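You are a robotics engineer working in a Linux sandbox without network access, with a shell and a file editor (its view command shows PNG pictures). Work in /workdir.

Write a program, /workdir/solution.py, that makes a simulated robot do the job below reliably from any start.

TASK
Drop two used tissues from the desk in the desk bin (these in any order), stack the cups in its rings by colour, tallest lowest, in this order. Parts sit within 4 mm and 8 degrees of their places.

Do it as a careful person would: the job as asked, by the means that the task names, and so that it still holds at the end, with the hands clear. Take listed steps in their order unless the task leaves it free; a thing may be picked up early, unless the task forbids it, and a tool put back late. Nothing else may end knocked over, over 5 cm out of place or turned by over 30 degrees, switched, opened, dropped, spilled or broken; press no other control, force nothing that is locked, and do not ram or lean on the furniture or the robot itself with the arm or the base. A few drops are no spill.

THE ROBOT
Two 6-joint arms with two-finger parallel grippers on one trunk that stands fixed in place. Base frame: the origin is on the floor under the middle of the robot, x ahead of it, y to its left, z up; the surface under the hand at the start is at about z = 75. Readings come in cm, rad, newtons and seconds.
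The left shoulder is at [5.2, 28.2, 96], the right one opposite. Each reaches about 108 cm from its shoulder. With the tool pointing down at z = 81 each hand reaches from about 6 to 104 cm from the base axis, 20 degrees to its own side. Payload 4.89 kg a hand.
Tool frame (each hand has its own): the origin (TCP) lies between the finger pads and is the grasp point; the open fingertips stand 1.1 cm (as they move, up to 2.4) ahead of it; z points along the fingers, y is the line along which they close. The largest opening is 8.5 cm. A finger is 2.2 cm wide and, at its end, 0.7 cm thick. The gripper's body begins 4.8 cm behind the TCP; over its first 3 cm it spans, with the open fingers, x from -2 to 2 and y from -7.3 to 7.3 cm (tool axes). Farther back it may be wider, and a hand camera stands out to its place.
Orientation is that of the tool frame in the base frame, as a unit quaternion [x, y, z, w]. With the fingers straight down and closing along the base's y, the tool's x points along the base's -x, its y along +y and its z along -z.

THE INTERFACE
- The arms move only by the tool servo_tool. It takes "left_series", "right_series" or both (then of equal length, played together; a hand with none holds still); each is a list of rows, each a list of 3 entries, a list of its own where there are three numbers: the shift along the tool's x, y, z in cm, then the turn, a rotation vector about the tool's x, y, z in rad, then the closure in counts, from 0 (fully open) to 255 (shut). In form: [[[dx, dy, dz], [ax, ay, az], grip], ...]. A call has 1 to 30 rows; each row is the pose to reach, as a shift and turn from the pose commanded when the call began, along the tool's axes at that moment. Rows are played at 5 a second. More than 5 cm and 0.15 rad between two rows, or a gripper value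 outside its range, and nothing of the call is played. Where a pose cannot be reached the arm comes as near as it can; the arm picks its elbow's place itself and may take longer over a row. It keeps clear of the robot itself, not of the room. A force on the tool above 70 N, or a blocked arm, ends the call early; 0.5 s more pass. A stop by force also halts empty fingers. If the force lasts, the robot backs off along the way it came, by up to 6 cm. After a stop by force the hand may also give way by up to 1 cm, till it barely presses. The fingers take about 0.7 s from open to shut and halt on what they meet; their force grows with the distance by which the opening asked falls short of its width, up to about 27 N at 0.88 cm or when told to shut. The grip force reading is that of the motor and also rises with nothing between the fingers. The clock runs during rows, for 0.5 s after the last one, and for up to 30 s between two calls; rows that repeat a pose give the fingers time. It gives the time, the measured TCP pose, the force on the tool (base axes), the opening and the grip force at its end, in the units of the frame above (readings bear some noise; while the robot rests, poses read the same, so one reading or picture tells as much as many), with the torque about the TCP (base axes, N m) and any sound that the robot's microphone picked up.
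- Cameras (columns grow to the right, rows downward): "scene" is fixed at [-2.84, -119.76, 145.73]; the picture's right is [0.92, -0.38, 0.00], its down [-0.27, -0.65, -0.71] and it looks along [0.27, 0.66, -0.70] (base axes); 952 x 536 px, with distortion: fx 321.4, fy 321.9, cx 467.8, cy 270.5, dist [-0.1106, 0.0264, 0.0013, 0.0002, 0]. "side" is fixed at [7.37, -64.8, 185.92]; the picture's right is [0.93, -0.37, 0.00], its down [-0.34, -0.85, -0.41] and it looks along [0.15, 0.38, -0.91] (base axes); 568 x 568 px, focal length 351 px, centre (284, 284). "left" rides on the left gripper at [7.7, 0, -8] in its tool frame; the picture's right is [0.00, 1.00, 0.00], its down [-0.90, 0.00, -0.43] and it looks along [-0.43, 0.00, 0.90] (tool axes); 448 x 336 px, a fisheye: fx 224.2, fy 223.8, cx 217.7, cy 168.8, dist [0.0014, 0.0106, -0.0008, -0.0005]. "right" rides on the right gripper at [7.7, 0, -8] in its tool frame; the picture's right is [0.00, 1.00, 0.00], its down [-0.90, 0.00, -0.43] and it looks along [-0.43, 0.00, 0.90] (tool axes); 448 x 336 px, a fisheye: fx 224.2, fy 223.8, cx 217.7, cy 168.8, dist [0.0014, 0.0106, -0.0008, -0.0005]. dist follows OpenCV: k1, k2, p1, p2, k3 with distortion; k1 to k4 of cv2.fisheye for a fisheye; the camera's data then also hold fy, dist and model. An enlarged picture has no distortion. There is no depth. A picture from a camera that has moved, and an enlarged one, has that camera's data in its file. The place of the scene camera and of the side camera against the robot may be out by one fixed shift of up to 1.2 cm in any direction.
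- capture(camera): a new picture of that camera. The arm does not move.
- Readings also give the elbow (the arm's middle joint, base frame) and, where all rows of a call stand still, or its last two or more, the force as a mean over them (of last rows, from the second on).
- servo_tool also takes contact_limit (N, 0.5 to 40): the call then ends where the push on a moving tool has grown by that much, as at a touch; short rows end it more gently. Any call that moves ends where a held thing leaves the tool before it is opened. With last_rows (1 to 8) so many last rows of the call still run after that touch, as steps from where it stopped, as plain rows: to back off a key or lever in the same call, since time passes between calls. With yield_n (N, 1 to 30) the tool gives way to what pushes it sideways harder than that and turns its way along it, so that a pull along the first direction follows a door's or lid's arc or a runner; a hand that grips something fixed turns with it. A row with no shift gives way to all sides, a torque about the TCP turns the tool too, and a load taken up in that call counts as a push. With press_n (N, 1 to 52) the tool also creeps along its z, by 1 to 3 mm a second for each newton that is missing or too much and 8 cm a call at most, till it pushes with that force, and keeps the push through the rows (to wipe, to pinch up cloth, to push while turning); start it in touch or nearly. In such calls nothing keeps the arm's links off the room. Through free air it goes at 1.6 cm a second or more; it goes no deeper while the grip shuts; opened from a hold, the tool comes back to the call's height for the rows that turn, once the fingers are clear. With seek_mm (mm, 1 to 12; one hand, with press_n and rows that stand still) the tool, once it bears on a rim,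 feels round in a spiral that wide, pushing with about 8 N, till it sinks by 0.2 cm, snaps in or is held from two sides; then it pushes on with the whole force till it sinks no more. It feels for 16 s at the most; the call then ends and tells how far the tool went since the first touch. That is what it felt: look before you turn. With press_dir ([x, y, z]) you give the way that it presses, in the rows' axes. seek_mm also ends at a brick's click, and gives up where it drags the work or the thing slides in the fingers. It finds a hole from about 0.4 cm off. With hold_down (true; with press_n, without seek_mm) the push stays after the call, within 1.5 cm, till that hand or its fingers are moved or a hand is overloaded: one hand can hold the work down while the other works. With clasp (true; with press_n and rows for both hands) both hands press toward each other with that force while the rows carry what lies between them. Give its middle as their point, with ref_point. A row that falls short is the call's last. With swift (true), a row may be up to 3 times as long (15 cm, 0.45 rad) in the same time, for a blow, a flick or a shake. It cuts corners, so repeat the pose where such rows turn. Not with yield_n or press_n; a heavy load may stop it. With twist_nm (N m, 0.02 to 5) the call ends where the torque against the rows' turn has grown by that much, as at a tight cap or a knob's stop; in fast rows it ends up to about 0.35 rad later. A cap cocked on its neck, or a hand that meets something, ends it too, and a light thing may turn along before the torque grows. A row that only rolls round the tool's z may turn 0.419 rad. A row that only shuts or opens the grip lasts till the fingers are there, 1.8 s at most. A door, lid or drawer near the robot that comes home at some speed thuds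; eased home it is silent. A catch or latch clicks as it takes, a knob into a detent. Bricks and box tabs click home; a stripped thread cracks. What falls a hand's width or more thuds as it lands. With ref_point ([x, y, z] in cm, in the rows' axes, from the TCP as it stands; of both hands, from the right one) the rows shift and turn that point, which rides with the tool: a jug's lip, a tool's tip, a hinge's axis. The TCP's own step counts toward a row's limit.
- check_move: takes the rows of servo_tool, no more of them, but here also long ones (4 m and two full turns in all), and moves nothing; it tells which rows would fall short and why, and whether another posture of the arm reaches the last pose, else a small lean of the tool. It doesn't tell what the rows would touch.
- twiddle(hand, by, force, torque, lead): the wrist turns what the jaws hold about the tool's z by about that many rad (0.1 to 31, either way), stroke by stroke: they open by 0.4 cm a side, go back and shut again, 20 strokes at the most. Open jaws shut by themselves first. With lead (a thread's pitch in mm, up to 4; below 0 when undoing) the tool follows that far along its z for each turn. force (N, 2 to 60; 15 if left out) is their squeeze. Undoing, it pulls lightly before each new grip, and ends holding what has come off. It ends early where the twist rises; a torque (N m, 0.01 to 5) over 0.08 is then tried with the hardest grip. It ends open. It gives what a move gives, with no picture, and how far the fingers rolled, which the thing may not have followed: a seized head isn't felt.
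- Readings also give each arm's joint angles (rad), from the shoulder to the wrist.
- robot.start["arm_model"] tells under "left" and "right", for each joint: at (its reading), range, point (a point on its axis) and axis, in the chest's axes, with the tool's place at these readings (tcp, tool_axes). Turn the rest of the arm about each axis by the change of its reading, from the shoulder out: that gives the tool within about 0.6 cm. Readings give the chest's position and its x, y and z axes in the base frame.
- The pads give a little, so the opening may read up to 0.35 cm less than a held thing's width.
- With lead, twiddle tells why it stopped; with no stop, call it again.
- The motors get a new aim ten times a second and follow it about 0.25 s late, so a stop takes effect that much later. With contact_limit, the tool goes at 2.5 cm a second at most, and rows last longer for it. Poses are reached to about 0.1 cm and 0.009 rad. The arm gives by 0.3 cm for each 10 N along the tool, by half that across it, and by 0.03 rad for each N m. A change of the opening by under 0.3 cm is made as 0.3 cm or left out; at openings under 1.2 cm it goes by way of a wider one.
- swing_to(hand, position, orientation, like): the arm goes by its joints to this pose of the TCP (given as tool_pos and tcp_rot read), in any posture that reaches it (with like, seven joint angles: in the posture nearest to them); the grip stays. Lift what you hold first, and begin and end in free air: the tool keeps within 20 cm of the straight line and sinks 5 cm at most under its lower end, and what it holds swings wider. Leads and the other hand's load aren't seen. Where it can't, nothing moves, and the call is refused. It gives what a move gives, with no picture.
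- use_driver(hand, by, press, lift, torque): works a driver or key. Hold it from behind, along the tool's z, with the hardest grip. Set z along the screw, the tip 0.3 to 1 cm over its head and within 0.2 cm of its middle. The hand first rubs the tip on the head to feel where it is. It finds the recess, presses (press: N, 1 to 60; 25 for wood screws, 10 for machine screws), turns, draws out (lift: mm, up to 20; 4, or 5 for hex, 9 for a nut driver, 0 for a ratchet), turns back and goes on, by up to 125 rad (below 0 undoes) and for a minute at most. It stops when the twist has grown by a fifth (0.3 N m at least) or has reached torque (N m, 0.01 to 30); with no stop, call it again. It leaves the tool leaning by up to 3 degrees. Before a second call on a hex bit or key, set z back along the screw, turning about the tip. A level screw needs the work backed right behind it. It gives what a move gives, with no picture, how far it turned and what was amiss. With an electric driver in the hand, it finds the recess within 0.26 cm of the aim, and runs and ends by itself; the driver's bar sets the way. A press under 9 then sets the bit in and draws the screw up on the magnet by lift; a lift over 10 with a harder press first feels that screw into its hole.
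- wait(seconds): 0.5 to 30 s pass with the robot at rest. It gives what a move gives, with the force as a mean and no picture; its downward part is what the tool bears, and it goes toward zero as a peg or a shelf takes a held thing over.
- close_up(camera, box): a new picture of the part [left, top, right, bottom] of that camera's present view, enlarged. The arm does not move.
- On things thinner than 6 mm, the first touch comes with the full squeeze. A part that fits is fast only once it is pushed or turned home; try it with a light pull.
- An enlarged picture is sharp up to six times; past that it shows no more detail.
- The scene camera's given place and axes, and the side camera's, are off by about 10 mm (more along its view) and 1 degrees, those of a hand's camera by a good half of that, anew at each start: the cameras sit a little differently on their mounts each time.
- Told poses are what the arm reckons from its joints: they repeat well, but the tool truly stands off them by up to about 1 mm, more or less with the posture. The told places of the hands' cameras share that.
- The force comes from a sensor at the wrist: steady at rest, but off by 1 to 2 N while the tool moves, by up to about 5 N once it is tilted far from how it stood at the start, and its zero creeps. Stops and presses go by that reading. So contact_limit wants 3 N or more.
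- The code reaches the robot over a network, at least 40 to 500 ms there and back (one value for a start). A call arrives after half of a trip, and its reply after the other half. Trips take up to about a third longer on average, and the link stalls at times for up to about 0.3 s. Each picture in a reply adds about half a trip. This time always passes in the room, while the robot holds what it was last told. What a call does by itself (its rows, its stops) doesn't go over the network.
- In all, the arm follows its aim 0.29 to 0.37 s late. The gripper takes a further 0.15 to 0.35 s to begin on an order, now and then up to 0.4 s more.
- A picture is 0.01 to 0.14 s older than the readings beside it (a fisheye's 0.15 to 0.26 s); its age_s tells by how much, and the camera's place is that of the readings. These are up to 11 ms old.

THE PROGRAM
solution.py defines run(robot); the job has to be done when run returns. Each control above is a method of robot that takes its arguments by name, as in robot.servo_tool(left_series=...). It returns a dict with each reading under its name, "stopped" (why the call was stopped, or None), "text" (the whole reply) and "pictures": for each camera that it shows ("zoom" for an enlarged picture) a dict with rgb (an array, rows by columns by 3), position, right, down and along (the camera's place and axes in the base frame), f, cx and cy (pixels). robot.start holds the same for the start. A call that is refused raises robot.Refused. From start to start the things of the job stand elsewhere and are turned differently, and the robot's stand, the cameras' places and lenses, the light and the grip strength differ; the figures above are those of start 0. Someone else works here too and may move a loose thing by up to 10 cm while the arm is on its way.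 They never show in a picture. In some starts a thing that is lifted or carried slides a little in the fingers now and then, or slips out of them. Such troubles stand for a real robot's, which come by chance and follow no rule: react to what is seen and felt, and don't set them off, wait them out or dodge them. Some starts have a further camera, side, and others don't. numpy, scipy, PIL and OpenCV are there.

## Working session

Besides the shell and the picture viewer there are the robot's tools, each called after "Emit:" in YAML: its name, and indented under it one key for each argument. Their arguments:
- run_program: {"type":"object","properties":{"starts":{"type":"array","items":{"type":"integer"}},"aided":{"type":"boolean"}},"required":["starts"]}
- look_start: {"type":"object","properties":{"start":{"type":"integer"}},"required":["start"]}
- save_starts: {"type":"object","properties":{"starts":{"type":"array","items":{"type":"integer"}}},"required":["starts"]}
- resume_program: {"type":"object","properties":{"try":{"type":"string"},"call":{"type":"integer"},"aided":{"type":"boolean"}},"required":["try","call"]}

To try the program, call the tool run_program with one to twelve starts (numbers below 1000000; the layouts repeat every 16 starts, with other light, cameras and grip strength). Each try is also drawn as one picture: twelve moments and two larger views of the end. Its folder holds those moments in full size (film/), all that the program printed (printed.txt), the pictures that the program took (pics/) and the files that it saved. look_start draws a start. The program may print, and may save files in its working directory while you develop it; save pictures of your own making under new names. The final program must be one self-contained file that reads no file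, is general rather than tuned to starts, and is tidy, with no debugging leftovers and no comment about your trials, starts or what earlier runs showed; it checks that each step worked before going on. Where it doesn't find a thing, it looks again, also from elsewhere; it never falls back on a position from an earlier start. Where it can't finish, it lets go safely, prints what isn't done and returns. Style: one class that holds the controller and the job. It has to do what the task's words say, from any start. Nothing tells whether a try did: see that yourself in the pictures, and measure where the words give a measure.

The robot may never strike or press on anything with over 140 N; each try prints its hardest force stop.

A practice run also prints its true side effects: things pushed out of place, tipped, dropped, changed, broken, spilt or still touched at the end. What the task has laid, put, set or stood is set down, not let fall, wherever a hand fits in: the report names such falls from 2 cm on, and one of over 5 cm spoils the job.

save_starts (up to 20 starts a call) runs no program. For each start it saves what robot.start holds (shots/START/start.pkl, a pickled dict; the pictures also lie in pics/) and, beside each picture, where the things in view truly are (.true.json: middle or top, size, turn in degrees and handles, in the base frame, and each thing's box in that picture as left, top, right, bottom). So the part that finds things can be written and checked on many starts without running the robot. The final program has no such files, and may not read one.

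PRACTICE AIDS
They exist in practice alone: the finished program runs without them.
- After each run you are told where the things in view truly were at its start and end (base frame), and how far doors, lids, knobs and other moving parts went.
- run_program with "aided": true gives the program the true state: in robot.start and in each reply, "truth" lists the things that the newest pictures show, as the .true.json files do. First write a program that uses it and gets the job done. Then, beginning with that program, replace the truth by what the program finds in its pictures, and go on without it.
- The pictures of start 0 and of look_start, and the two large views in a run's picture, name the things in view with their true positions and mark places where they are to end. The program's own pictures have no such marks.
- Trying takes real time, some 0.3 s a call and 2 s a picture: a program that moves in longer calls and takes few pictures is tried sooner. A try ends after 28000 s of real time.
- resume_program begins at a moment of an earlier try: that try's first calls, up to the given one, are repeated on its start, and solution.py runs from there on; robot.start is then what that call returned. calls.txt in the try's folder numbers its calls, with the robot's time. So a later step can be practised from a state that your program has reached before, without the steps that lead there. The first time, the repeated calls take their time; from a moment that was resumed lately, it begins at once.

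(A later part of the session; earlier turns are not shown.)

View /workdir/v/a.png

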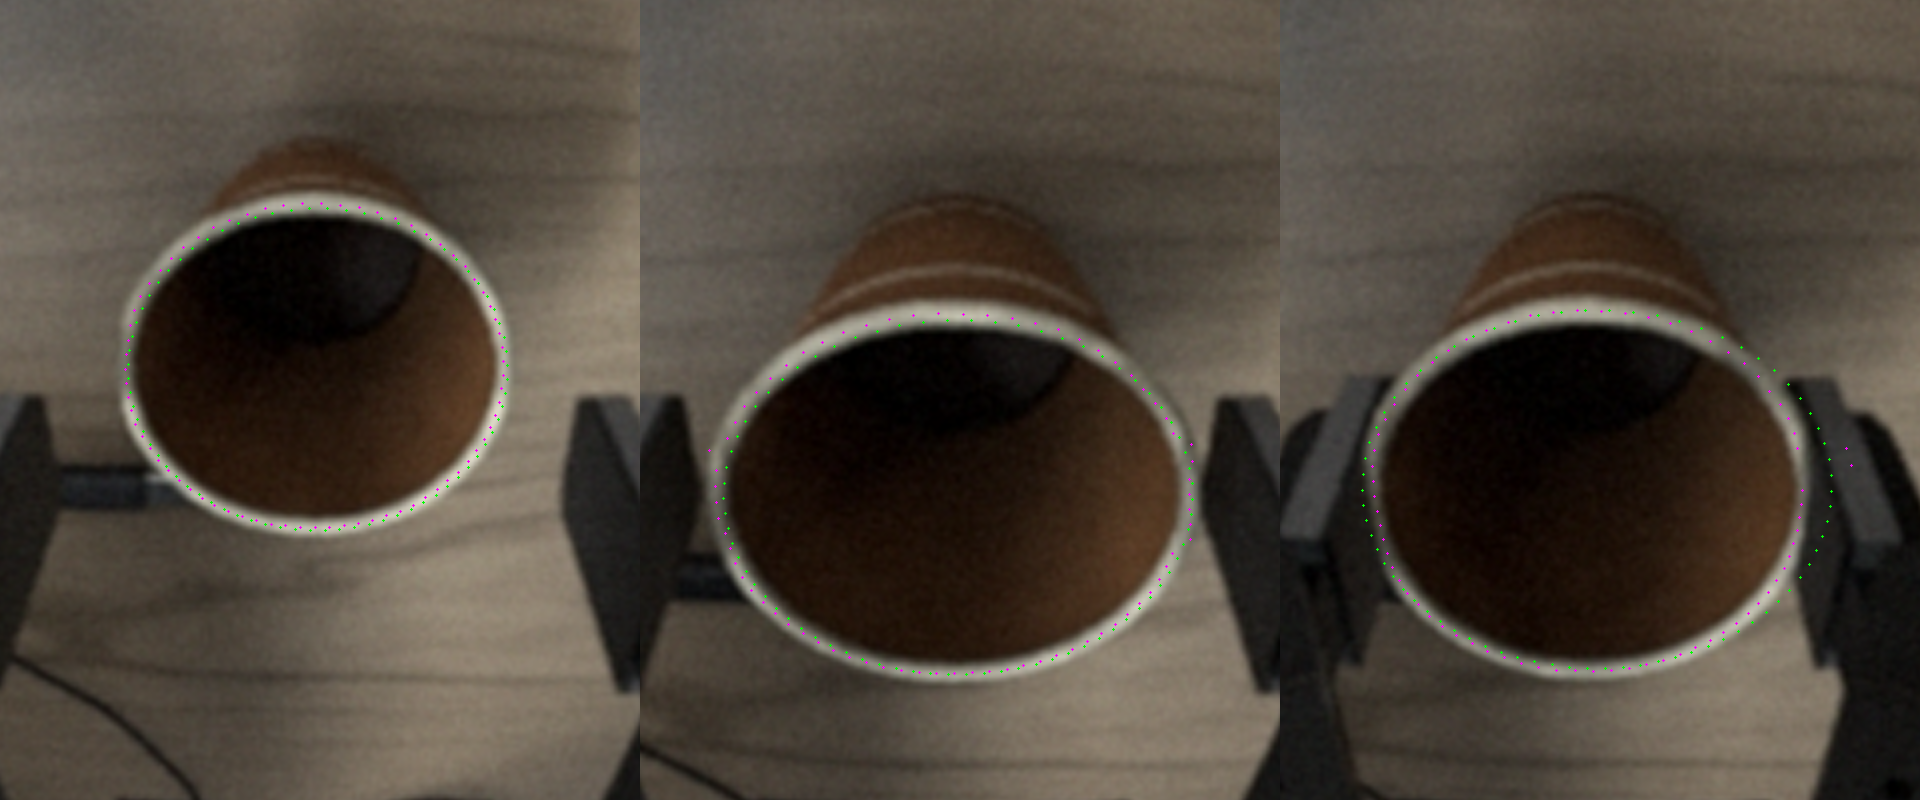

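```bash
cd /workdir && wc -l dev/sol.py && sed -n 1,420p dev/sol.py
```

```text
866 dev/sol.py
"""Tidy the desk: drop two tissues in the desk bin, then stack the cups in the bin's rings.

The left hand takes the tissues and the right hand the cups. Everything is found with the two hand
cameras. Lengths are in cm and angles in rad. A pose is [x, y, z, yaw, lean x, lean y]: the tool
points down, turned by yaw about the vertical and then leaned about its own x and y.
"""
import re
from types import SimpleNamespace as Record

import cv2
import numpy as np
from scipy.ndimage import gaussian_filter1d
from scipy.optimize import least_squares
from scipy.spatial.transform import Rotation

UP = np.array([0.0, 0.0, 1.0])
DESK = 75.0
TRAVEL = 100.0                      # an empty hand clears everything within the work area here
OVERVIEW = 116.0
WORK_DEPTH = 43.0                   # the work area reaches this far from the desk's front edge
PARKED = np.array([54.0, 29.0, 150.0, 0.0, 0.0, -0.8])      # the left hand, high over the right arm
CAMERA = np.array([7.7, 0.0, -8.0])
ARM_BASES = {'left': (6.0, 42.0), 'right': (6.0, -42.0)}

BOX_HALF, BOX_TOP, PLATE_TOP = 10.0, DESK + 9.3, DESK + 0.8
RING_OUT = 15.4                     # from the middle of the box to the line of the two rings

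# height: of the rim's bead over the foot; depth: of the grasp point under the bead;
# counts: closure for the approach, for each step of a gentle grip, and for letting go.
WHITE = dict(colour='white', radius=3.70, foot=2.6, depth=0.7, approach=0, squeeze=(28, 39, 50),
             release=10)
BROWN = dict(colour='brown', radius=3.06, foot=2.1, depth=-0.1, approach=30, squeeze=(66, 77, 88),
             release=50)
SQUASH = 0.17                       # by how much each finger dents a gripped rim
TALL = Record(name='tall cup', height=11.38, **WHITE)
SHORT = Record(name='short cup', height=9.48, **WHITE)
COFFEE = Record(name='coffee cup', height=5.88, **BROWN)
# side: along the line of the rings; step: by how much a nested cup's rim stands over the one below.
RINGS = (dict(colour='white', side=5.0, radius=3.45, top=DESK + 3.8, step=3.05, cups=(TALL, SHORT)),
         dict(colour='brown', side=-5.0, radius=3.10, top=DESK + 3.0, step=2.38, cups=(COFFEE,) * 3))

# Colours as log(red / green) and log(green / blue), less those of the desk's wood.
TISSUE_TINT = (-0.14, -0.18)
BOX_TINT = (-0.11, 0.03)


class DeskTidier:
    """The controller of both arms, the vision and the job. A setback raises RuntimeError."""

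    def __init__(self, robot):
        self.robot = robot
        self.left, self.right = (
            Record(name=name, pose=np.zeros(6), counts=0, mount=np.zeros(6), wood=None)
            for name in ('left', 'right'))
        self.note(robot.start)
        self.desk = np.zeros((0, 2), np.float32)
        self.bin = None
        self.rings = [Record(centre=None, level=0, rim=None, **ring) for ring in RINGS]
        self.cups = []
        self.held = None

    # ------------------------------------------------------------------ moving the arms

    @staticmethod
    def attitude(pose):
        """The tool's axes, as columns, at a pose."""
        return (Rotation.from_euler('z', pose[3]) * Rotation.from_quat([0, 1, 0, 0])
                * Rotation.from_rotvec([pose[4], pose[5], 0])).as_matrix()

    @staticmethod
    def turn(source, target):
        """The shortest rotation vector that takes one unit vector to another."""
        axis = np.cross(source, target)
        sine = np.linalg.norm(axis)
        return axis * np.arctan2(sine, np.dot(source, target)) / max(sine, 1e-9)

    def note(self, reply):
        """Take over a reply's readings. The yaw is kept unwrapped."""
        for arm in (self.left, self.right):
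            if arm.name + '_tool_pos' not in reply:
                continue
            arm.axes = Rotation.from_quat(reply[arm.name + '_tcp_rot']).as_matrix()
            lean = self.turn(UP, -arm.axes[2])
            plumb = arm.axes @ Rotation.from_rotvec(lean).as_matrix()
            yaw = np.arctan2(-plumb[0, 1], plumb[1, 1])
            yaw += 2 * np.pi * round((arm.pose[3] - yaw) / (2 * np.pi))
            arm.pose = np.r_[reply[arm.name + '_tool_pos'], yaw, -lean[:2]]
            arm.opening = reply[arm.name + '_opening']
            arm.squeeze = reply[arm.name + '_finger_force']

    def row(self, arm, pose):
        """A pose as a row of servo_tool."""
        shift = arm.axes.T @ (pose[:3] - arm.pose[:3])
        turn = Rotation.from_matrix(arm.axes.T @ self.attitude(pose)).as_rotvec()
        return [shift.tolist(), turn.tolist(), int(arm.counts)]

    @staticmethod
    def between(start, end, step, angle):
        """Poses from start (left out) to end, at most step and angle apart."""
        way = np.subtract(end, start)
        count = int(np.ceil(max(1, np.linalg.norm(way[:3]) / step, abs(way[3:]).sum() / angle)))
        return [start + way * k / count for k in range(1, count + 1)]

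    @staticmethod
    def at_height(pose, z):
        return np.r_[pose[:2], z, pose[3:]]

    def move(self, arm, *poses, step=4.0, **limits):
        """Go through the poses and come to rest. Tells whether the last one was reached."""
        path = [arm.pose]
        for pose in poses:
            path += self.between(path[-1], pose, step, 0.12)
        while len(path) > 1:
            start, part, path = path[0], path[1:23], path[22:]
            stopped = self.play(arm, part + part[-1:] * (1 if len(path) > 1 else 2), **limits)
            if stopped and 'blocked' in stopped:
                self.play(arm, self.between(arm.pose, start, 2.0, 0.06)[:4])
                raise RuntimeError(f'the {arm.name} arm met something')
            if stopped:
                self.note(self.robot.wait(seconds=0.5))
            miss = part[-1] - arm.pose
            if np.linalg.norm(miss[:3]) > 0.5 or abs(miss[3:]).sum() > 0.03:
                return False
        return True

    def play(self, arm, poses, **limits):
        """One servo call. Gives the reason why it was stopped, or None."""
        reply = self.robot.servo_tool(**{arm.name + '_series': [self.row(arm, p) for p in poses]}, **limits)
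        arm.pose = poses[len(poses) // 2]
        self.note(reply)
        return reply['stopped']

    def grip(self, arm, counts, rows=2):
        """Set the fingers without moving the hand."""
        arm.counts = counts
        still = [[[0, 0, 0], [0, 0, 0], counts]] * rows
        self.note(self.robot.servo_tool(**{arm.name + '_series': still}))

    def rise(self, arm, z=TRAVEL):
        if arm.pose[2] < z - 0.5:
            self.move(arm, self.at_height(arm.pose, z), step=3.0)

    def travel(self, arm, pose):
        """Up, across and down to a pose. Tells whether it was reached."""
        self.rise(arm)
        above = self.at_height(pose, max(pose[2], TRAVEL))
        if not (self.move(arm, above) or self.move(arm, above)):
            return False
        return pose[2] >= TRAVEL or self.move(arm, pose, step=1.5)

    def reachable(self, arm, pose):
        """Whether the arm gets to a pose, coming from above."""
        path = self.between(arm.pose, self.at_height(pose, max(pose[2], TRAVEL)), 50.0, 1.0) + [pose]
        text = self.robot.check_move(**{arm.name + '_series': [self.row(arm, p) for p in path]})['text']
        short = re.search(r'fall short: row ([\d, ]+)', text)
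        return not short or max(map(int, re.findall(r'\d+', short[1]))) < len(path) - 1

    @staticmethod
    def yaws(arm, point, span=2.6):
        """The yaws that the wrist's range allows at a point."""
        way = np.subtract(point[:2], ARM_BASES[arm.name])
        middle = np.arctan2(way[1], way[0]) + (0.25 if arm.name == 'left' else -0.25)
        return middle + np.linspace(-span, span, 53)

    def overhead(self, point, z, yaw):
        """The pose at height z that puts the hand's camera straight over a point."""
        pose = np.r_[point[:2], z, yaw, 0, 0]
        pose[:2] -= (self.attitude(pose) @ CAMERA)[:2]
        return pose

    # ------------------------------------------------------------------ room for the hand

    @staticmethod
    def outline(opening):
        """Points that fill the hand and the wrist, in the tool frame."""
        tip = np.interp(opening, [0, 3, 5.4, 7, 8.5], [2.4, 2.35, 2.05, 1.65, 1.1])
        pad = opening / 2
        blocks = [((-1.1, 1.1), (pad, pad + 1.35), (tip - 4.3, tip)),
                  ((-1.4, 1.4), (pad, pad + 3.15), (-7.0, tip - 4.3)),
                  ((-2.0, 2.0), (0, pad + 1.0), (-7.0, tip - 5.5)),
                  ((-1.4, 1.4), (0, 6.9), (-9.0, -7.0)),
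                  ((-5.5, 9.9), (0, 1.7), (-12.0, -8.3)),
                  ((-3.8, 3.8), (0, 3.8), (-22.0, -10.0))]
        points = []
        for block, pitch in zip(blocks, (0.8, 0.8, 1.2, 1.2, 1.2, 2.5)):
            axes = [np.linspace(a, b, int((b - a) / pitch) + 2) for a, b in block]
            points.append(np.stack(np.meshgrid(*axes), -1).reshape(-1, 3))
        points = np.vstack(points)
        return np.vstack([points, points * [1, -1, 1]])

    def posts(self, skip=None):
        """What stands on the desk, but for skip, as upright cylinders: rows of x, y, radius, top."""
        edge = np.linspace(-BOX_HALF, BOX_HALF, 33)
        wall = [point for t in edge for s in (-BOX_HALF, BOX_HALF) for point in ((s, t), (t, s))]
        posts = [[*xy, 0.2, BOX_TOP + 0.5] for xy in self.on_bin(wall)]
        for ring in self.rings:
            if ring.rim is None or ring is skip:
                posts.append([*ring.centre, ring.radius, ring.top])
            else:
                posts.append([*ring.centre, ring.cups[0].radius + 0.1, ring.rim.centre[2] + 0.15])
        for cup in self.cups:
            if cup is not skip:
                top = cup.centre[2] + 0.15 + cup.kind.radius * np.hypot(*cup.axis[:2])
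                posts += [[*(cup.centre - cup.axis * t)[:2], cup.kind.radius + 0.1, top]
                          for t in np.linspace(0, cup.kind.height - cup.kind.foot, 3)]
        return np.array(posts)

    def clearance(self, pose, outline, posts):
        """The least gap between the hand at a pose and the posts or the desk."""
        points = pose[:3] + outline @ self.attitude(pose).T
        points = points[points[:, 2] < max(posts[:, 3].max(), pose[2]) + 3]
        beside = np.hypot(points[:, :1] - posts[:, 0], points[:, 1:2] - posts[:, 1]) - posts[:, 2]
        gaps = np.maximum(beside, points[:, 2:] - posts[:, 3])
        return gaps.min() if points[:, 2].min() > DESK + 0.2 else -1.0

    def choose(self, arm, poses, openings, skip=None, wanted=1.5):
        """The roomiest pose within reach, with little turning and leaning; None if there is none."""
        outline = np.vstack([self.outline(opening) for opening in openings])
        posts = self.posts(skip)
        poses = np.array(poses)
        gaps = np.array([self.clearance(pose, outline, posts) for pose in poses])
        worth = (np.minimum(gaps, wanted) - 0.1 * abs(poses[:, 3]) - 2.5 * abs(poses[:, 5])
                 - 0.1 * abs(poses[:, 3] - arm.pose[3]))
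        for k in np.argsort(-worth):
            if gaps[k] > 0.15 and self.reachable(arm, poses[k]):
                return poses[k]
        return None

    # ------------------------------------------------------------------ camera geometry

    def look(self, arm):
        """A picture of the arm's camera, with its tints and the camera's data."""
        picture = self.robot.capture(camera=arm.name)['pictures'][arm.name]
        return self.make_view(arm, picture)

    def make_view(self, arm, picture):
        rgb = np.asarray(picture['rgb'], np.float32)
        u, _, vt = np.linalg.svd(np.array([picture[k] for k in ('right', 'down', 'along')]).T)
        log = np.log(cv2.GaussianBlur(rgb, (0, 0), 0.8) + 4)
        view = Record(arm=arm, rgb=rgb, place=np.array(picture['position'], float), axes=u @ vt,
                      focal=np.array([picture['f'], picture['fy']]), lens=picture['dist'],
                      middle=np.array([picture['cx'], picture['cy']]),
                      tint=np.dstack([-np.diff(log, axis=2), log[..., 1]]))
        if arm.wood is None:
            arm.wood = self.wood_tint(view)
        view.tint[..., :2] -= arm.wood
        return view

    @staticmethod
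    def camera(view, mount=None):
        """The camera's place and axes, corrected for how it sits on its mount."""
        mount = view.arm.mount if mount is None else mount
        return view.place + view.axes @ mount[:3], view.axes @ Rotation.from_rotvec(mount[3:]).as_matrix()

    def sample(self, view, image, points):
        """An image's values where a grid of points in the room shows; NaN outside the picture."""
        place, axes = self.camera(view)
        local = (points - place) @ axes
        radial = np.hypot(local[..., 0], local[..., 1]) + 1e-9
        angle = np.arctan2(radial, local[..., 2])
        scale = angle * np.polyval([*view.lens[::-1], 1], angle ** 2) / radial
        pixels = (view.middle + view.focal * local[..., :2] * scale[..., None]).astype(np.float32)
        return cv2.remap(image, pixels, None, cv2.INTER_CUBIC, borderValue=(np.nan,) * 4)

    @staticmethod
    def grid(centre, half, pitch, z, yaw=0.0):
        """A level grid of points about a centre, turned by yaw."""
        u, v = np.meshgrid(*(np.arange(-h, h + pitch / 2, pitch) for h in np.broadcast_to(half, 2)),
                           indexing='ij')
        cos, sin = np.cos(yaw), np.sin(yaw)
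        return np.dstack([centre[0] + u * cos - v * sin, centre[1] + u * sin + v * cos, z + 0 * u])

    def at_level(self, view, point, z):
        """Where the camera's ray through a point meets the height z."""
        place = self.camera(view)[0]
        return place + (point - place) * (z - place[2]) / (point[2] - place[2])

    # ------------------------------------------------------------------ the desk and the bin

    def wood_tint(self, view):
        """The colour of the desk: the reddest of the colours that cover much of the view."""
        tints = self.sample(view, view.tint, self.grid(view.arm.pose, (20, 45), 1.0, DESK))
        tints = tints[tints[..., 2] > 3.4][:, :2]
        edges = np.arange(-0.2, 0.6, 0.01)
        counts = cv2.GaussianBlur(np.histogram2d(*tints.T, bins=edges)[0], (0, 0), 2)
        peaks = (counts == cv2.dilate(counts, np.ones((7, 7)))) & (counts > 0.2 * counts.max())
        mode = edges[np.argwhere(peaks)[-1]] + 0.005
        return np.median(tints[np.linalg.norm(tints - mode, axis=1) < 0.04], axis=0)

    @staticmethod
    def is_wood(tint):
        return (abs(tint[..., 0]) < 0.055) & (abs(tint[..., 1]) < 0.09) & (tint[..., 2] > 3.3)

    @staticmethod
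    def is_tissue(tint):
        return (np.linalg.norm(tint[..., :2] - TISSUE_TINT, axis=-1) < 0.075) & (tint[..., 2] > 3.9)

    @staticmethod
    def is_box(tint):
        return (abs(tint[..., :2] - BOX_TINT) < (0.06, 0.12)).all(axis=-1)

    @staticmethod
    def is_plate(tint):
        return (tint[..., 0] < -0.25) & (tint[..., 1] > -0.2)

    def map_desk(self, view):
        """Widen the desk's known outline by the bare wood in a view."""
        points = self.grid(view.arm.pose, (35, 50), 0.5, DESK)
        wood = self.is_wood(self.sample(view, view.tint, points)).astype(np.uint8)
        wood = cv2.morphologyEx(wood, cv2.MORPH_OPEN, np.ones((7, 7)))
        _, labels, stats, _ = cv2.connectedComponentsWithStats(wood)
        large = (stats[labels, cv2.CC_STAT_AREA] > 800) & (wood > 0)
        if large.any():
            self.desk = cv2.convexHull(np.vstack([self.desk, points[large][:, :2]]).astype(np.float32))[:, 0]

    def inset(self, point):
        """How far a point lies inside the work area."""
        if len(self.desk) < 3:
            raise RuntimeError('the desk is not in view')
        inside = cv2.pointPolygonTest(self.desk, (float(point[0]), float(point[1])), True)
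        return min(inside, self.desk[:, 0].min() + WORK_DEPTH - point[0])

    def on_bin(self, points):
        """Points of the bin's frame (middle of the box, x toward the rings) in the base frame."""
        cos, sin = np.cos(self.bin.yaw), np.sin(self.bin.yaw)
        return self.bin.centre + np.asarray(points) @ [[cos, sin], [-sin, cos]]

    def find_box(self, view, around, half):
        """The square top of the bin's box: its middle and its yaw up to quarter turns, or None."""
        image = np.dstack([view.tint * np.float32([3, 2, 1]), self.is_box(view.tint).astype(np.float32)])
        pitch, best = 0.4, Record(score=0.3, centre=None)
        reach = round(BOX_HALF / pitch)
        for yaw in np.radians(np.arange(0, 90, 2)):
            points = self.grid(around, half + BOX_HALF, pitch, BOX_TOP, yaw)
            flat = self.sample(view, image, points)
            slopes = [np.nan_to_num(np.linalg.norm(np.gradient(flat[..., :3], axis=k), axis=2) / 0.08)
                      .clip(0, 1) for k in (0, 1)]
            sides = [np.roll(cv2.blur(slopes[k] - slopes[1 - k], size), shift, k)
                     for k, size in enumerate(((43, 3), (3, 43))) for shift in (reach, -reach)]
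            filled = cv2.blur(np.nan_to_num(flat[..., 3]), (47, 47))
            score = (np.mean(sides, 0) + np.min(sides, 0)) / 2 * np.minimum(filled / 0.25, 1)
            peak = np.unravel_index(score.argmax(), score.shape)
            if score[peak] > best.score:
                best = Record(score=score[peak], centre=points[peak][:2], yaw=yaw)
        return None if best.centre is None else best

    def find_bin(self, arm, vantages):
        """Find the box, then look from above it for the side with the green plate and the rings."""
        for vantage in vantages:
            self.travel(arm, np.r_[vantage, OVERVIEW, 0, 0, 0])
            view = self.look(arm)
            self.map_desk(view)
            box = self.find_box(view, vantage, 42.0)
            if box is None:
                continue
            self.travel(arm, self.overhead(box.centre, OVERVIEW, 0.0))
            view = self.look(arm)
            box = self.find_box(view, box.centre, 12.0)
            if box is None:
                continue
            yaws = box.yaw + np.arange(4) * np.pi / 2
            strips = [self.grid(box.centre + 16.5 * np.array([np.cos(yaw), np.sin(yaw)]), (3, 9.5), 0.4,
                                PLATE_TOP, yaw) for yaw in yaws]
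            green = [self.is_plate(self.sample(view, view.tint, strip)).mean() for strip in strips]
            if max(green) > 0.12:
                self.place_bin(box.centre, yaws[np.argmax(green)])
                return
        raise RuntimeError('the desk bin is not to be seen')

    def place_bin(self, centre, yaw):
        self.bin = Record(centre=centre, yaw=yaw)
        for ring in self.rings:
            ring.centre = self.on_bin([RING_OUT, ring.side])

    # ------------------------------------------------------------------ rims and rings

    def find_circles(self, view, image, around, half, z, radii):
        """Thin bright level circles in an image, as (middle at height z, radius), clearest first."""
        pitch = 0.16
        points = self.grid(around, np.add(half, 5.0), pitch, z)
        flat = cv2.GaussianBlur(np.log(self.sample(view, image, points).clip(0) + 20), (0, 0), 1.0)
        xx, yy, xy = (np.nan_to_num(cv2.Sobel(flat, -1, *order)) for order in ((2, 0), (0, 2), (1, 1)))
        ridge = ((np.hypot((xx - yy) / 2, xy) - (xx + yy) / 2) / 0.08).clip(0, 1)
        across = np.arctan2(-xy, (yy - xx) / 2)
        u, v = np.meshgrid(*[np.arange(-32, 33) * pitch] * 2)
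        scores = []
        for radius in radii:
            band = np.exp(-0.5 * ((np.hypot(u, v) - radius) / 0.13) ** 2)
            scores.append(sum(cv2.filter2D(ridge * wave(across), -1,
                                           band * wave(2 * np.arctan2(v, u)) / band.sum())
                              for wave in (np.cos, np.sin)))
        score = np.max(scores, 0)
        peaks = (score == cv2.dilate(score, np.ones((15, 15)))) & (score > 0.35)
        peaks &= (abs(points[..., :2] - around[:2]) <= half).all(axis=2)
        order = np.argsort(-score[peaks])[:12]
        return list(zip(points[peaks][order], np.take(radii, np.argmax(scores, 0)[peaks][order])))

    def spokes(self, axis, count):
        """Unit vectors all round an axis."""
        angles = np.arange(count) * 2 * np.pi / count
        level = np.stack([np.cos(angles), np.sin(angles), 0 * angles], 1)
        return Rotation.from_rotvec(self.turn(UP, axis)).apply(level)

    def trace(self, view, image, centre, axis, radius, window, outer):
        """Points of a bright bead near a circle: along its middle, or along its outer edge."""
        pitch, flank = 0.04, 12 if outer else 8
        radii = radius + np.arange(-window - flank * pitch, window + flank * pitch, pitch)
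        spokes = self.spokes(axis, 216)
        values = self.sample(view, image, centre + spokes[:, None] * radii[:, None])
        values = gaussian_filter1d(values.reshape(72, 3, -1).mean(1), 1.0)
        seen = np.isfinite(values).all(1)
        values, spokes = values[seen], spokes[1::3][seen]
        crest = values[:, flank:-flank]
        height = (crest - np.maximum(values[:, :-2 * flank], values[:, 2 * flank:])) / (crest + 10)
        offset = np.arange(len(radii)) - flank - height.argmax(1)[:, None]
        slope, lines, edges = np.gradient(values, axis=1), np.arange(len(values)), []
        for sign in (-1,) if outer else (1, -1):
            near = (sign * offset <= 0) & (abs(offset) <= flank)
            k = np.where(near, sign * slope, -np.inf).argmax(1).clip(1, len(radii) - 2)
            a, b, c = (sign * slope[lines, k + j] for j in (-1, 0, 1))
```

```bash
cd /workdir && sed -n 420,870p dev/sol.py
```

```text
            a, b, c = (sign * slope[lines, k + j] for j in (-1, 0, 1))
            edges.append(radii[k] + pitch * (0.5 * (a - c) / np.minimum(a - 2 * b + c, -1e-9)).clip(-1, 1))
        return (centre + spokes * np.mean(edges, 0)[:, None])[height.max(1) > 0.04]

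    def fit_circle(self, view, centre, axis, radius, gripped=False, outer=False):
        """Fit a rim of known radius from a guess; support is the share of it that was seen.

        A gripped rim may be tilted, and is flattened along the line of the fingers.
        """
        flat = view.arm.axes[:, 1] * gripped
        image = view.rgb[..., 0].copy() if outer else view.rgb[..., 1:].mean(2)
        place = self.camera(view)[0]
        for window in (0.55, 0.3, 0.2):
            rays = self.trace(view, image, centre, axis, radius - 0.2 * outer, window, outer) - place
            if len(rays) < 25:
                return None
            sideways = self.spokes(axis, 4)[:2]

            def unpack(x):
                normal = axis + x[3:] @ sideways if gripped else axis
                return centre + x[:3], normal / np.linalg.norm(normal)

            def misses(x):
                middle, normal = unpack(x)
                hits = place - middle + rays * ((middle - place) @ normal / (rays @ normal))[:, None]
                return np.linalg.norm(hits, axis=1) - radius + SQUASH * (hits @ flat / radius) ** 2

            fit = least_squares(misses, np.zeros(5 if gripped else 3), loss='cauchy', f_scale=window / 5,
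                                max_nfev=20)
            centre, axis = unpack(fit.x)
        return Record(centre=centre, axis=axis, support=np.sum(abs(fit.fun) < 0.09) / 72)

    def wall_tint(self, view, rim, radius):
        """The colour just inside a rim."""
        points = rim.centre + self.spokes(rim.axis, 36)[:, None] * radius * np.array([[0.7], [0.8]])
        return np.median(np.nan_to_num(self.sample(view, view.tint, points)).reshape(-1, 3), axis=0)

    def find_rims(self, view, kind, around, half, low, high):
        """The rims of standing cups of one colour between two heights."""
        place, z = self.camera(view)[0], (low + high) / 2
        small, large = (kind.radius * (place[2] - z) / (place[2] - end) for end in (low, high))
        rims = []
        for middle, radius in self.find_circles(view, view.rgb[..., 1:].mean(2), around, half, z,
                                                np.arange(small, min(large, 4.7) + 0.06, 0.12)):
            guess = place + (middle - place) * kind.radius / radius
            rim = self.fit_circle(view, guess, UP, kind.radius)
            if rim is None or rim.support < 0.6 or not low < rim.centre[2] < high:
                continue
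            redness = self.wall_tint(view, rim, kind.radius)[0]
            fresh = all(np.linalg.norm((rim.centre - other.centre)[:2]) > 3 for other in rims)
            if fresh and (redness > 0.08 if kind.colour == 'brown' else -0.25 < redness < 0.03):
                rims.append(rim)
        return rims

    def find_standing(self, view, around, half, slack=1.0):
        """The cups that stand on the desk; slack is how far out their rims' heights may seem."""
        cups = []
        for kinds in ((TALL, SHORT), (COFFEE,)):
            low, high = DESK + kinds[-1].height - slack, DESK + kinds[0].height + slack
            for cup in self.find_rims(view, kinds[0], around, half, low, high):
                cup.kind = min(kinds, key=lambda kind: abs(cup.centre[2] - DESK - kind.height))
                cups.append(cup)
        return cups

    def calibrate(self):
        """Work out how the right camera sits on its mount, from cups seen in several postures."""
        arm = self.right
        cups = self.scan_cups(2.5)
        if len(cups) < 3:
            raise RuntimeError('too few cups are to be seen')
        middle = np.mean([cup.centre[:2] for cup in cups], axis=0)
        views = []
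        for dx, dy, z, yaw in ((0, -12, 114, 0), (0, -4, 102, 1.2), (3, 0, 98, 0), (0, 4, 102, -1.2),
                               (0, 18, 114, 0)):
            self.travel(arm, np.r_[middle + (dx, dy), z, yaw, 0, 0])
            views.append(self.look(arm))
        for slack in (2.5, 1.2):
            self.adjust_mount(views, [self.find_standing(view, middle, 25.0, slack) for view in views])

    def adjust_mount(self, views, sightings):
        """Fit the mount and the cups' places to the directions in which the cups were seen."""
        marks, seen = [], []
        for view, cups in zip(views, sightings):
            place, axes = self.camera(view)
            for cup in cups:
                same = [k for k, mark in enumerate(marks) if mark.kind.colour == cup.kind.colour
                        and np.linalg.norm((mark.centre - cup.centre)[:2]) < 4]
                seen.append((view, same[0] if same else len(marks), (cup.centre - place) @ axes))
                marks += [] if same else [cup]
        if len(seen) - len(marks) < 8:
            raise RuntimeError('the cups were not seen from enough places')
        brown = [mark.kind is COFFEE for mark in marks]

        def misses(x):
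            centres, errors = x[6:].reshape(-1, 3), [x[:3] / 0.7, x[3:6] / 0.012]
            for view, k, local in seen:
                place, axes = self.camera(view, x[:6])
                miss = (centres[k] - place) @ axes - local
                ray = local / np.linalg.norm(local)
                errors.append((miss - 0.9 * (miss @ ray) * ray) / 0.06)
            return np.concatenate(errors + [(centres[brown, 2] - DESK - COFFEE.height) / 0.03])

        x = np.r_[self.right.mount, np.ravel([mark.centre for mark in marks])]
        for loss in ('soft_l1', 'cauchy'):
            fit = least_squares(misses, x, loss=loss, f_scale=2.0, x_scale='jac', max_nfev=60)
            x = fit.x
        if np.median(abs(fit.fun)) > 1.5:
            raise RuntimeError('the views of the cups disagree')
        self.right.mount = x[:6]

    def vantages(self, first):
        """Places from which to look over the desk, the nearest to the first one first."""
        others = [np.array([x, y], float) for x in (38, 54) for y in (-44, -24, -2, 22)]
        return [np.array(first, float)] + sorted(others, key=lambda p: np.linalg.norm(p - first))

    def scan_cups(self, slack=1.0, vantage=(38, -26)):
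        """Look over the desk and list the cups that stand outside the rings."""
        arm = self.right
        self.travel(arm, np.r_[vantage, OVERVIEW, 0, 0, 0])
        view = self.look(arm)
        self.map_desk(view)
        cups = self.find_standing(view, np.add(vantage, (5, 0)), (30.0, 36.0), slack)
        self.cups = [cup for cup in cups if self.inset(cup.centre) > -5 and not self.ring_at(cup.centre)]
        return self.cups

    def ring_at(self, point):
        return next((ring for ring in self.rings if ring.centre is not None
                     and np.linalg.norm(point[:2] - ring.centre) < 3), None)

    def seat(self, ring, level):
        """The height of the rim of a ring's cup of that level (0: the lowest) on a level desk."""
        return PLATE_TOP + ring.cups[0].height + level * ring.step

    def read_ring(self, view, ring):
        """From a view from above a ring, note where it is and how many cups it holds."""
        kind = ring.cups[0]
        rims = self.find_rims(view, kind, ring.centre, 2.5, self.seat(ring, 0) - 1.0,
                              self.seat(ring, len(ring.cups) - 1) + 1.5)
        if rims:
            ring.rim = max(rims, key=lambda rim: rim.centre[2])
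            ring.level = 1 + round((ring.rim.centre[2] - self.seat(ring, 0) - 0.25) / ring.step)
            return ring.rim.centre[:2]
        for middle, _ in self.find_circles(view, view.rgb[..., 0].copy(), ring.centre, 2.5, ring.top,
                                           ring.radius - np.array([0.4, 0.3, 0.2, 0.1])):
            edge = self.fit_circle(view, middle, UP, ring.radius, outer=True)
            if edge and edge.support > 0.5 and abs(edge.centre[2] - ring.top) < 1.8:
                ring.rim, ring.level = None, 0
                return self.at_level(view, edge.centre, ring.top)[:2]
        raise RuntimeError(f'the {ring.colour} ring is not where it was expected')

    def inspect(self, ring, yaw=0.0):
        """Take the empty hand's camera over a ring and read it."""
        self.travel(self.right, self.overhead(ring.centre, TRAVEL, yaw))
        return self.read_ring(self.look(self.right), ring)

    def measure_bin(self):
        """Find the bin, and then its exact place from its two rings."""
        self.find_bin(self.right, self.vantages(self.bin.centre if self.bin else (42, 5)))
        white, brown = (self.inspect(ring) for ring in self.rings)
        line = white - brown
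        if abs(np.linalg.norm(line) - (self.rings[0].side - self.rings[1].side)) > 0.6:
            raise RuntimeError('the two rings were not seen at their distance')
        yaw = np.arctan2(-line[0], line[1])
        self.place_bin((white + brown) / 2 - RING_OUT * np.array([np.cos(yaw), np.sin(yaw)]), yaw)
        self.rings[0].centre, self.rings[1].centre = white, brown

    # ------------------------------------------------------------------ the tissues

    def find_tissues(self, view):
        """The middles of the pale, creased patches in the work area outside the box."""
        pitch = 0.25
        points = self.grid(view.arm.pose, (32, 45), pitch, DESK + 1.5)
        tint = np.nan_to_num(self.sample(view, view.tint, points))
        mask = cv2.morphologyEx(self.is_tissue(tint).astype(np.uint8), cv2.MORPH_CLOSE, np.ones((3, 3)))
        room = cv2.distanceTransform(np.pad(mask, 1), cv2.DIST_L2, 5)[1:-1, 1:-1] * pitch
        light = tint[..., 2]
        creases = abs(cv2.GaussianBlur(light, (0, 0), 1) - cv2.GaussianBlur(light, (0, 0), 4))
        tissues = []
        while room.max() > 2.6:
            peak = np.unravel_index(room.argmax(), room.shape)
            point, radius = points[peak], room[peak]
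            distance = np.linalg.norm(points - point, axis=2)
            room[distance < radius + 4.5] = 0
            if (np.median(creases[distance < radius - 1.2]) > 0.025 and self.inset(point) > 1
                    and not self.over_box(self.at_level(view, point, BOX_TOP))):
                tissues.append(point[:2])
        return tissues

    def over_box(self, point, margin=0.0):
        way = point[:2] - self.bin.centre
        cos, sin = np.cos(self.bin.yaw), np.sin(self.bin.yaw)
        return max(abs(way @ (cos, sin)), abs(way @ (-sin, cos))) < BOX_HALF + margin

    def holds_tissue(self):
        """Whether tissue hangs round the left fingertips."""
        arm, view = self.left, self.look(self.left)
        patch = self.grid((1.5, 0), (1.0, 1.0), 0.2, 3.0) @ arm.axes.T + arm.pose[:3]
        return self.is_tissue(self.sample(view, view.tint, patch)).mean() > 0.5

    def pick_tissue(self, spot):
        """Pinch up the tissue near a spot, following it if it is moved meanwhile."""
        arm = self.left
        self.grip(arm, 0)
        for _ in range(4):
            pose = self.choose(arm, [np.r_[spot, DESK + 2.6, yaw, 0, 0] for yaw in self.yaws(arm, spot)],
                               (8.5, 4.0), wanted=3.0)
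            if pose is None or not self.travel(arm, self.at_height(pose, 96.0)):
                raise RuntimeError('there is no room to take a tissue')
            near = [p for p in self.find_tissues(self.look(arm)) if np.linalg.norm(p - spot) < 13]
            if not near:
                raise RuntimeError('a tissue is no longer where it was')
            spot = min(near, key=lambda p: np.linalg.norm(p - spot))
            if np.linalg.norm(spot - pose[:2]) < 2.0:
                break
        else:
            raise RuntimeError('a tissue does not lie still')
        self.move(arm, self.at_height(pose, BOX_TOP + 3.5), step=2.0)
        view = self.look(arm)
        if self.is_tissue(self.sample(view, view.tint, self.grid(pose, 2.0, 0.3, DESK + 1.5))).mean() < 0.6:
            raise RuntimeError('a tissue is no longer under the hand')
        self.move(arm, pose, step=0.5, contact_limit=4)
        self.grip(arm, 255, rows=5)
        self.move(arm, self.at_height(pose, TRAVEL), step=2.0)
        if not self.holds_tissue():
            raise RuntimeError('the fingers did not get the tissue')

    def drop_tissue(self, shift):
        """Lower the held tissue into the box, shift cm from its middle, and let it go."""
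        arm = self.left
        self.travel(arm, self.overhead(self.bin.centre, TRAVEL + 6, 0.0))
        box = self.find_box(self.look(arm), self.bin.centre, 12.0)
        if box is not None:
            turned = (box.yaw - self.bin.yaw + np.pi / 4) % (np.pi / 2) - np.pi / 4
            self.place_bin(box.centre, self.bin.yaw + turned)
        pose = np.r_[self.bin.centre + (0, shift), BOX_TOP - 1.0, 0, 0, 0]
        if not self.travel(arm, self.at_height(pose, TRAVEL)):
            raise RuntimeError('the left hand does not get over the bin')
        if not self.holds_tissue():
            raise RuntimeError('the tissue slipped out of the fingers')
        self.move(arm, self.at_height(pose, BOX_TOP + 5), step=1.5)
        self.move(arm, pose, step=0.5, contact_limit=4)
        self.grip(arm, 60, rows=5)
        self.rise(arm)

    def survey_tissues(self):
        arm, tissues = self.left, []
        for y in (38.0,):
            self.travel(arm, np.r_[38, y, OVERVIEW, 0, 0, 0])
            view = self.look(arm)
            self.map_desk(view)
            tissues = self.find_tissues(view)
        return tissues

    def clear_tissues(self):
        """Drop the tissues in the bin until none is left on the desk."""
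        dropped = 0
        for _ in range(8):
            try:
                if self.bin is None:
                    self.find_bin(self.left, [(38, 38), (42, 18), (52, 8)])
                tissues = self.survey_tissues()
                if not tissues:
                    return dropped >= 2
                self.pick_tissue(min(tissues, key=lambda p: np.linalg.norm(p - self.bin.centre)))
                self.drop_tissue(1.5 if dropped else -1.5)
                dropped += 1
            except RuntimeError as setback:
                self.report(setback)
                self.grip(self.left, 0, rows=4)
                self.rise(self.left)
                self.bin = None
        return False

    # ------------------------------------------------------------------ the cups

    def see_held(self, view):
        """Measure the held cup's rim in the tool frame; a cup that is gone is a setback."""
        arm, held = self.right, self.held
        axis = arm.axes @ held.axis
        centre = arm.pose[:3] + arm.axes @ held.centre
        best = None
        for slide in (0.0, 0.7, 1.4, -0.7, 2.1):
            rim = self.fit_circle(view, centre - slide * axis, axis, held.kind.radius, gripped=True)
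            if rim and np.linalg.norm(rim.centre - arm.pose[:3]) < 2.6 and rim.axis @ axis > 0.85:
                best = rim if best is None or rim.support > best.support else best
                if best.support > 0.75:
                    break
        if best is None or best.support < 0.45:
            self.held = None
            raise RuntimeError(f'the {held.kind.name} slipped out of the fingers')
        held.centre, held.axis = (best.centre - arm.pose[:3]) @ arm.axes, best.axis @ arm.axes

    def upright(self, centre, yaw):
        """The pose that holds the held cup upright with the middle of its rim at centre."""
        pose = np.r_[centre, yaw, self.turn(self.held.axis, -UP)[:2]]
        pose[:3] -= self.attitude(pose) @ self.held.centre
        return pose

    def carry(self, goal):
        """Take the held cup to above a pose, just clear of what stands on the way."""
        arm, posts = self.right, self.posts()
        for _ in range(4):
            hang = self.held.kind.height + max(self.held.centre[2], 0) + 2.0
            path = np.array([arm.pose] + self.between(arm.pose, goal, 1.5, 0.1))
            gaps = np.hypot(path[:, :1] - posts[:, 0], path[:, 1:2] - posts[:, 1]) - posts[:, 2]
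            least = np.maximum(np.where(gaps < 6.5, posts[:, 3], DESK + 1.0).max(1) + hang,
                               np.where(gaps < 9.0, posts[:, 3], DESK).max(1) + 4.0)
            least[-1] = max(least[-1], goal[2])
            steps = np.arange(len(path))
            path[:, 2] = (least - 1.5 * abs(steps[:, None] - steps)).max(1)
            arrived = self.move(arm, path[0], step=2.0) and self.move(arm, *path[1:], step=2.5)
            view = self.look(arm)
            self.see_held(view)
            if arrived:
                return view
        raise RuntimeError('the right hand does not get to where the cup should go')

    def approach(self, cup):
        """Bring the open fingers round a standing cup's rim, looking on the way down."""
        arm, kind = self.right, cup.kind
        point = cup.centre - kind.depth * UP
        poses = [np.r_[point, yaw, 0, lean] for lean in (0, 0.3, -0.3) for yaw in self.yaws(arm, point)]
        pose = self.choose(arm, poses, (8.5 - kind.approach / 30, 2 * kind.radius - 0.5), cup)
        if pose is None:
            raise RuntimeError(f'there is no room to take the {kind.name}')
        self.grip(arm, kind.approach)
        if not self.travel(arm, self.at_height(pose, max(cup.centre[2] + 9, 94.0))):
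            raise RuntimeError(f'the right hand does not get over the {kind.name}')
        for over, shift in ((3.5, 1.2), (-kind.depth, 0.5), (None, 0.5)):
            rim = self.fit_circle(self.look(arm), cup.centre, cup.axis, kind.radius)
            if rim is None or rim.support < 0.5 or np.linalg.norm(rim.centre - cup.centre) > shift:
                raise RuntimeError(f'the {kind.name} is no longer where it was')
            cup.centre = rim.centre
            if over is not None:
                pose[:3] = cup.centre + over * UP
                limits = dict(step=1.5) if over > 3 else dict(step=0.5, contact_limit=4)
                if not self.move(arm, pose, **limits):
                    raise RuntimeError(f'the fingers do not get round the {kind.name}')

    def take(self, cup):
        """Close gently, step by step, on the cup between the fingers."""
        arm = self.right
        for counts in cup.kind.squeeze:
            self.grip(arm, counts)
        self.held = Record(kind=cup.kind, centre=(cup.centre - arm.pose[:3]) @ arm.axes,
                           axis=cup.axis @ arm.axes, origin=cup.centre)
        self.cups = [other for other in self.cups if other is not cup]
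        self.see_held(self.look(arm))

    def lower(self, centre, yaw):
        """Lower the held cup, upright, till its rim is at centre, and let go once it is there."""
        arm, kind = self.right, self.held.kind
        for _ in range(3):
            self.carry(self.upright(centre + (kind.height / 2) * UP, yaw))
            pose = self.upright(centre, yaw)
            self.move(arm, self.at_height(pose, arm.pose[2]), step=1.0)
            self.move(arm, pose, step=0.5, contact_limit=3)
            self.see_held(self.look(arm))
            miss = arm.pose[:3] + arm.axes @ self.held.centre - centre
            if np.linalg.norm(miss[:2]) < 0.5 and miss[2] < 1.0 and (arm.axes @ self.held.axis)[2] > 0.99:
                self.grip(arm, kind.release, rows=4)
                self.held = None
                self.move(arm, self.at_height(arm.pose, arm.pose[2] + 4), step=1.0)
                return
        raise RuntimeError(f'the {kind.name} does not go down into its place')

    def stack(self, ring):
        """Put the held cup in a ring or in the top cup there."""
        arm, kind, level = self.right, self.held.kind, ring.level
        centre = np.r_[ring.centre, self.seat(ring, level)]
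        pose = self.choose(arm, [self.upright(centre, yaw) for yaw in self.yaws(arm, centre)],
                           (8.5 - kind.release / 30, 2 * kind.radius - 0.5), ring)
        if pose is None:
            raise RuntimeError(f'there is no room at the {ring.colour} ring')
        view = self.carry(self.overhead(ring.centre, max(pose[2] + 8, 96.0), pose[3]))
        spot = self.read_ring(view, ring)
        if ring.level != level or np.linalg.norm(spot - ring.centre) > 0.8:
            raise RuntimeError(f'the {ring.colour} ring is not as it was')
        self.lower(np.r_[spot, ring.rim.centre[2] + ring.step if level else centre[2] + 0.1], pose[3])
        self.inspect(ring, pose[3])
        if ring.level != level + 1:
            raise RuntimeError(f'the {kind.name} did not stay in its ring')

    def fetch(self, kind):
        """Find a cup of a kind, looking from one place after another, and grip it."""
        for vantage in self.vantages((38, -26)):
            cups = [cup for cup in self.scan_cups(vantage=vantage) if cup.kind is kind]
            if cups:
                cup = min(cups, key=lambda cup: np.linalg.norm(cup.centre[:2] - self.bin.centre))
                self.approach(cup)
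                return self.take(cup)
        raise RuntimeError(f'no {kind.name} is to be seen')

    def free_hand(self):
        """After a setback: stand a held cup back on the desk, and lift the open hand clear."""
        arm = self.right
        if self.held is not None:
            try:
                self.lower(self.held.origin, 0.0)
            except RuntimeError as setback:
                self.report(setback)
        self.held = None
        self.grip(arm, min(arm.counts, BROWN['approach']) if arm.counts > WHITE['squeeze'][-1] else 0)
        self.rise(arm)

    def stack_cups(self):
        """Fill both rings. Every setback is followed by a fresh look at the bin."""
        calibrated = measured = False
        for ring in self.rings:
            setbacks = 0
            while setbacks < 5 and not (measured and ring.level >= len(ring.cups)):
                try:
                    if not calibrated:
                        self.calibrate()
                        calibrated = True
                    if not measured:
                        self.measure_bin()
                        measured = True
                        continue
                    self.fetch(ring.cups[ring.level])
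                    self.stack(ring)
                except RuntimeError as setback:
                    self.report(setback)
                    self.free_hand()
                    setbacks, measured = setbacks + 1, False

    # ------------------------------------------------------------------ the job

    @staticmethod
    def report(setback):
        print(f'Setback: {setback}.')

    def run(self):
        undone = []
        self.travel(self.right, np.r_[38, -26, OVERVIEW, 0, 0, 0])
        if not self.clear_tissues():
            undone.append('the tissues are not both in the bin')
        self.travel(self.left, PARKED)
        self.stack_cups()
        undone += [f'the {ring.colour} ring holds {ring.level} of its {len(ring.cups)} cups'
                   for ring in self.rings if ring.level < len(ring.cups)]
        self.rise(self.right, OVERVIEW)
        print('Not done: ' + '; '.join(undone) + '.' if undone else 'Done.')


def run(robot):
    DeskTidier(robot).run()
```

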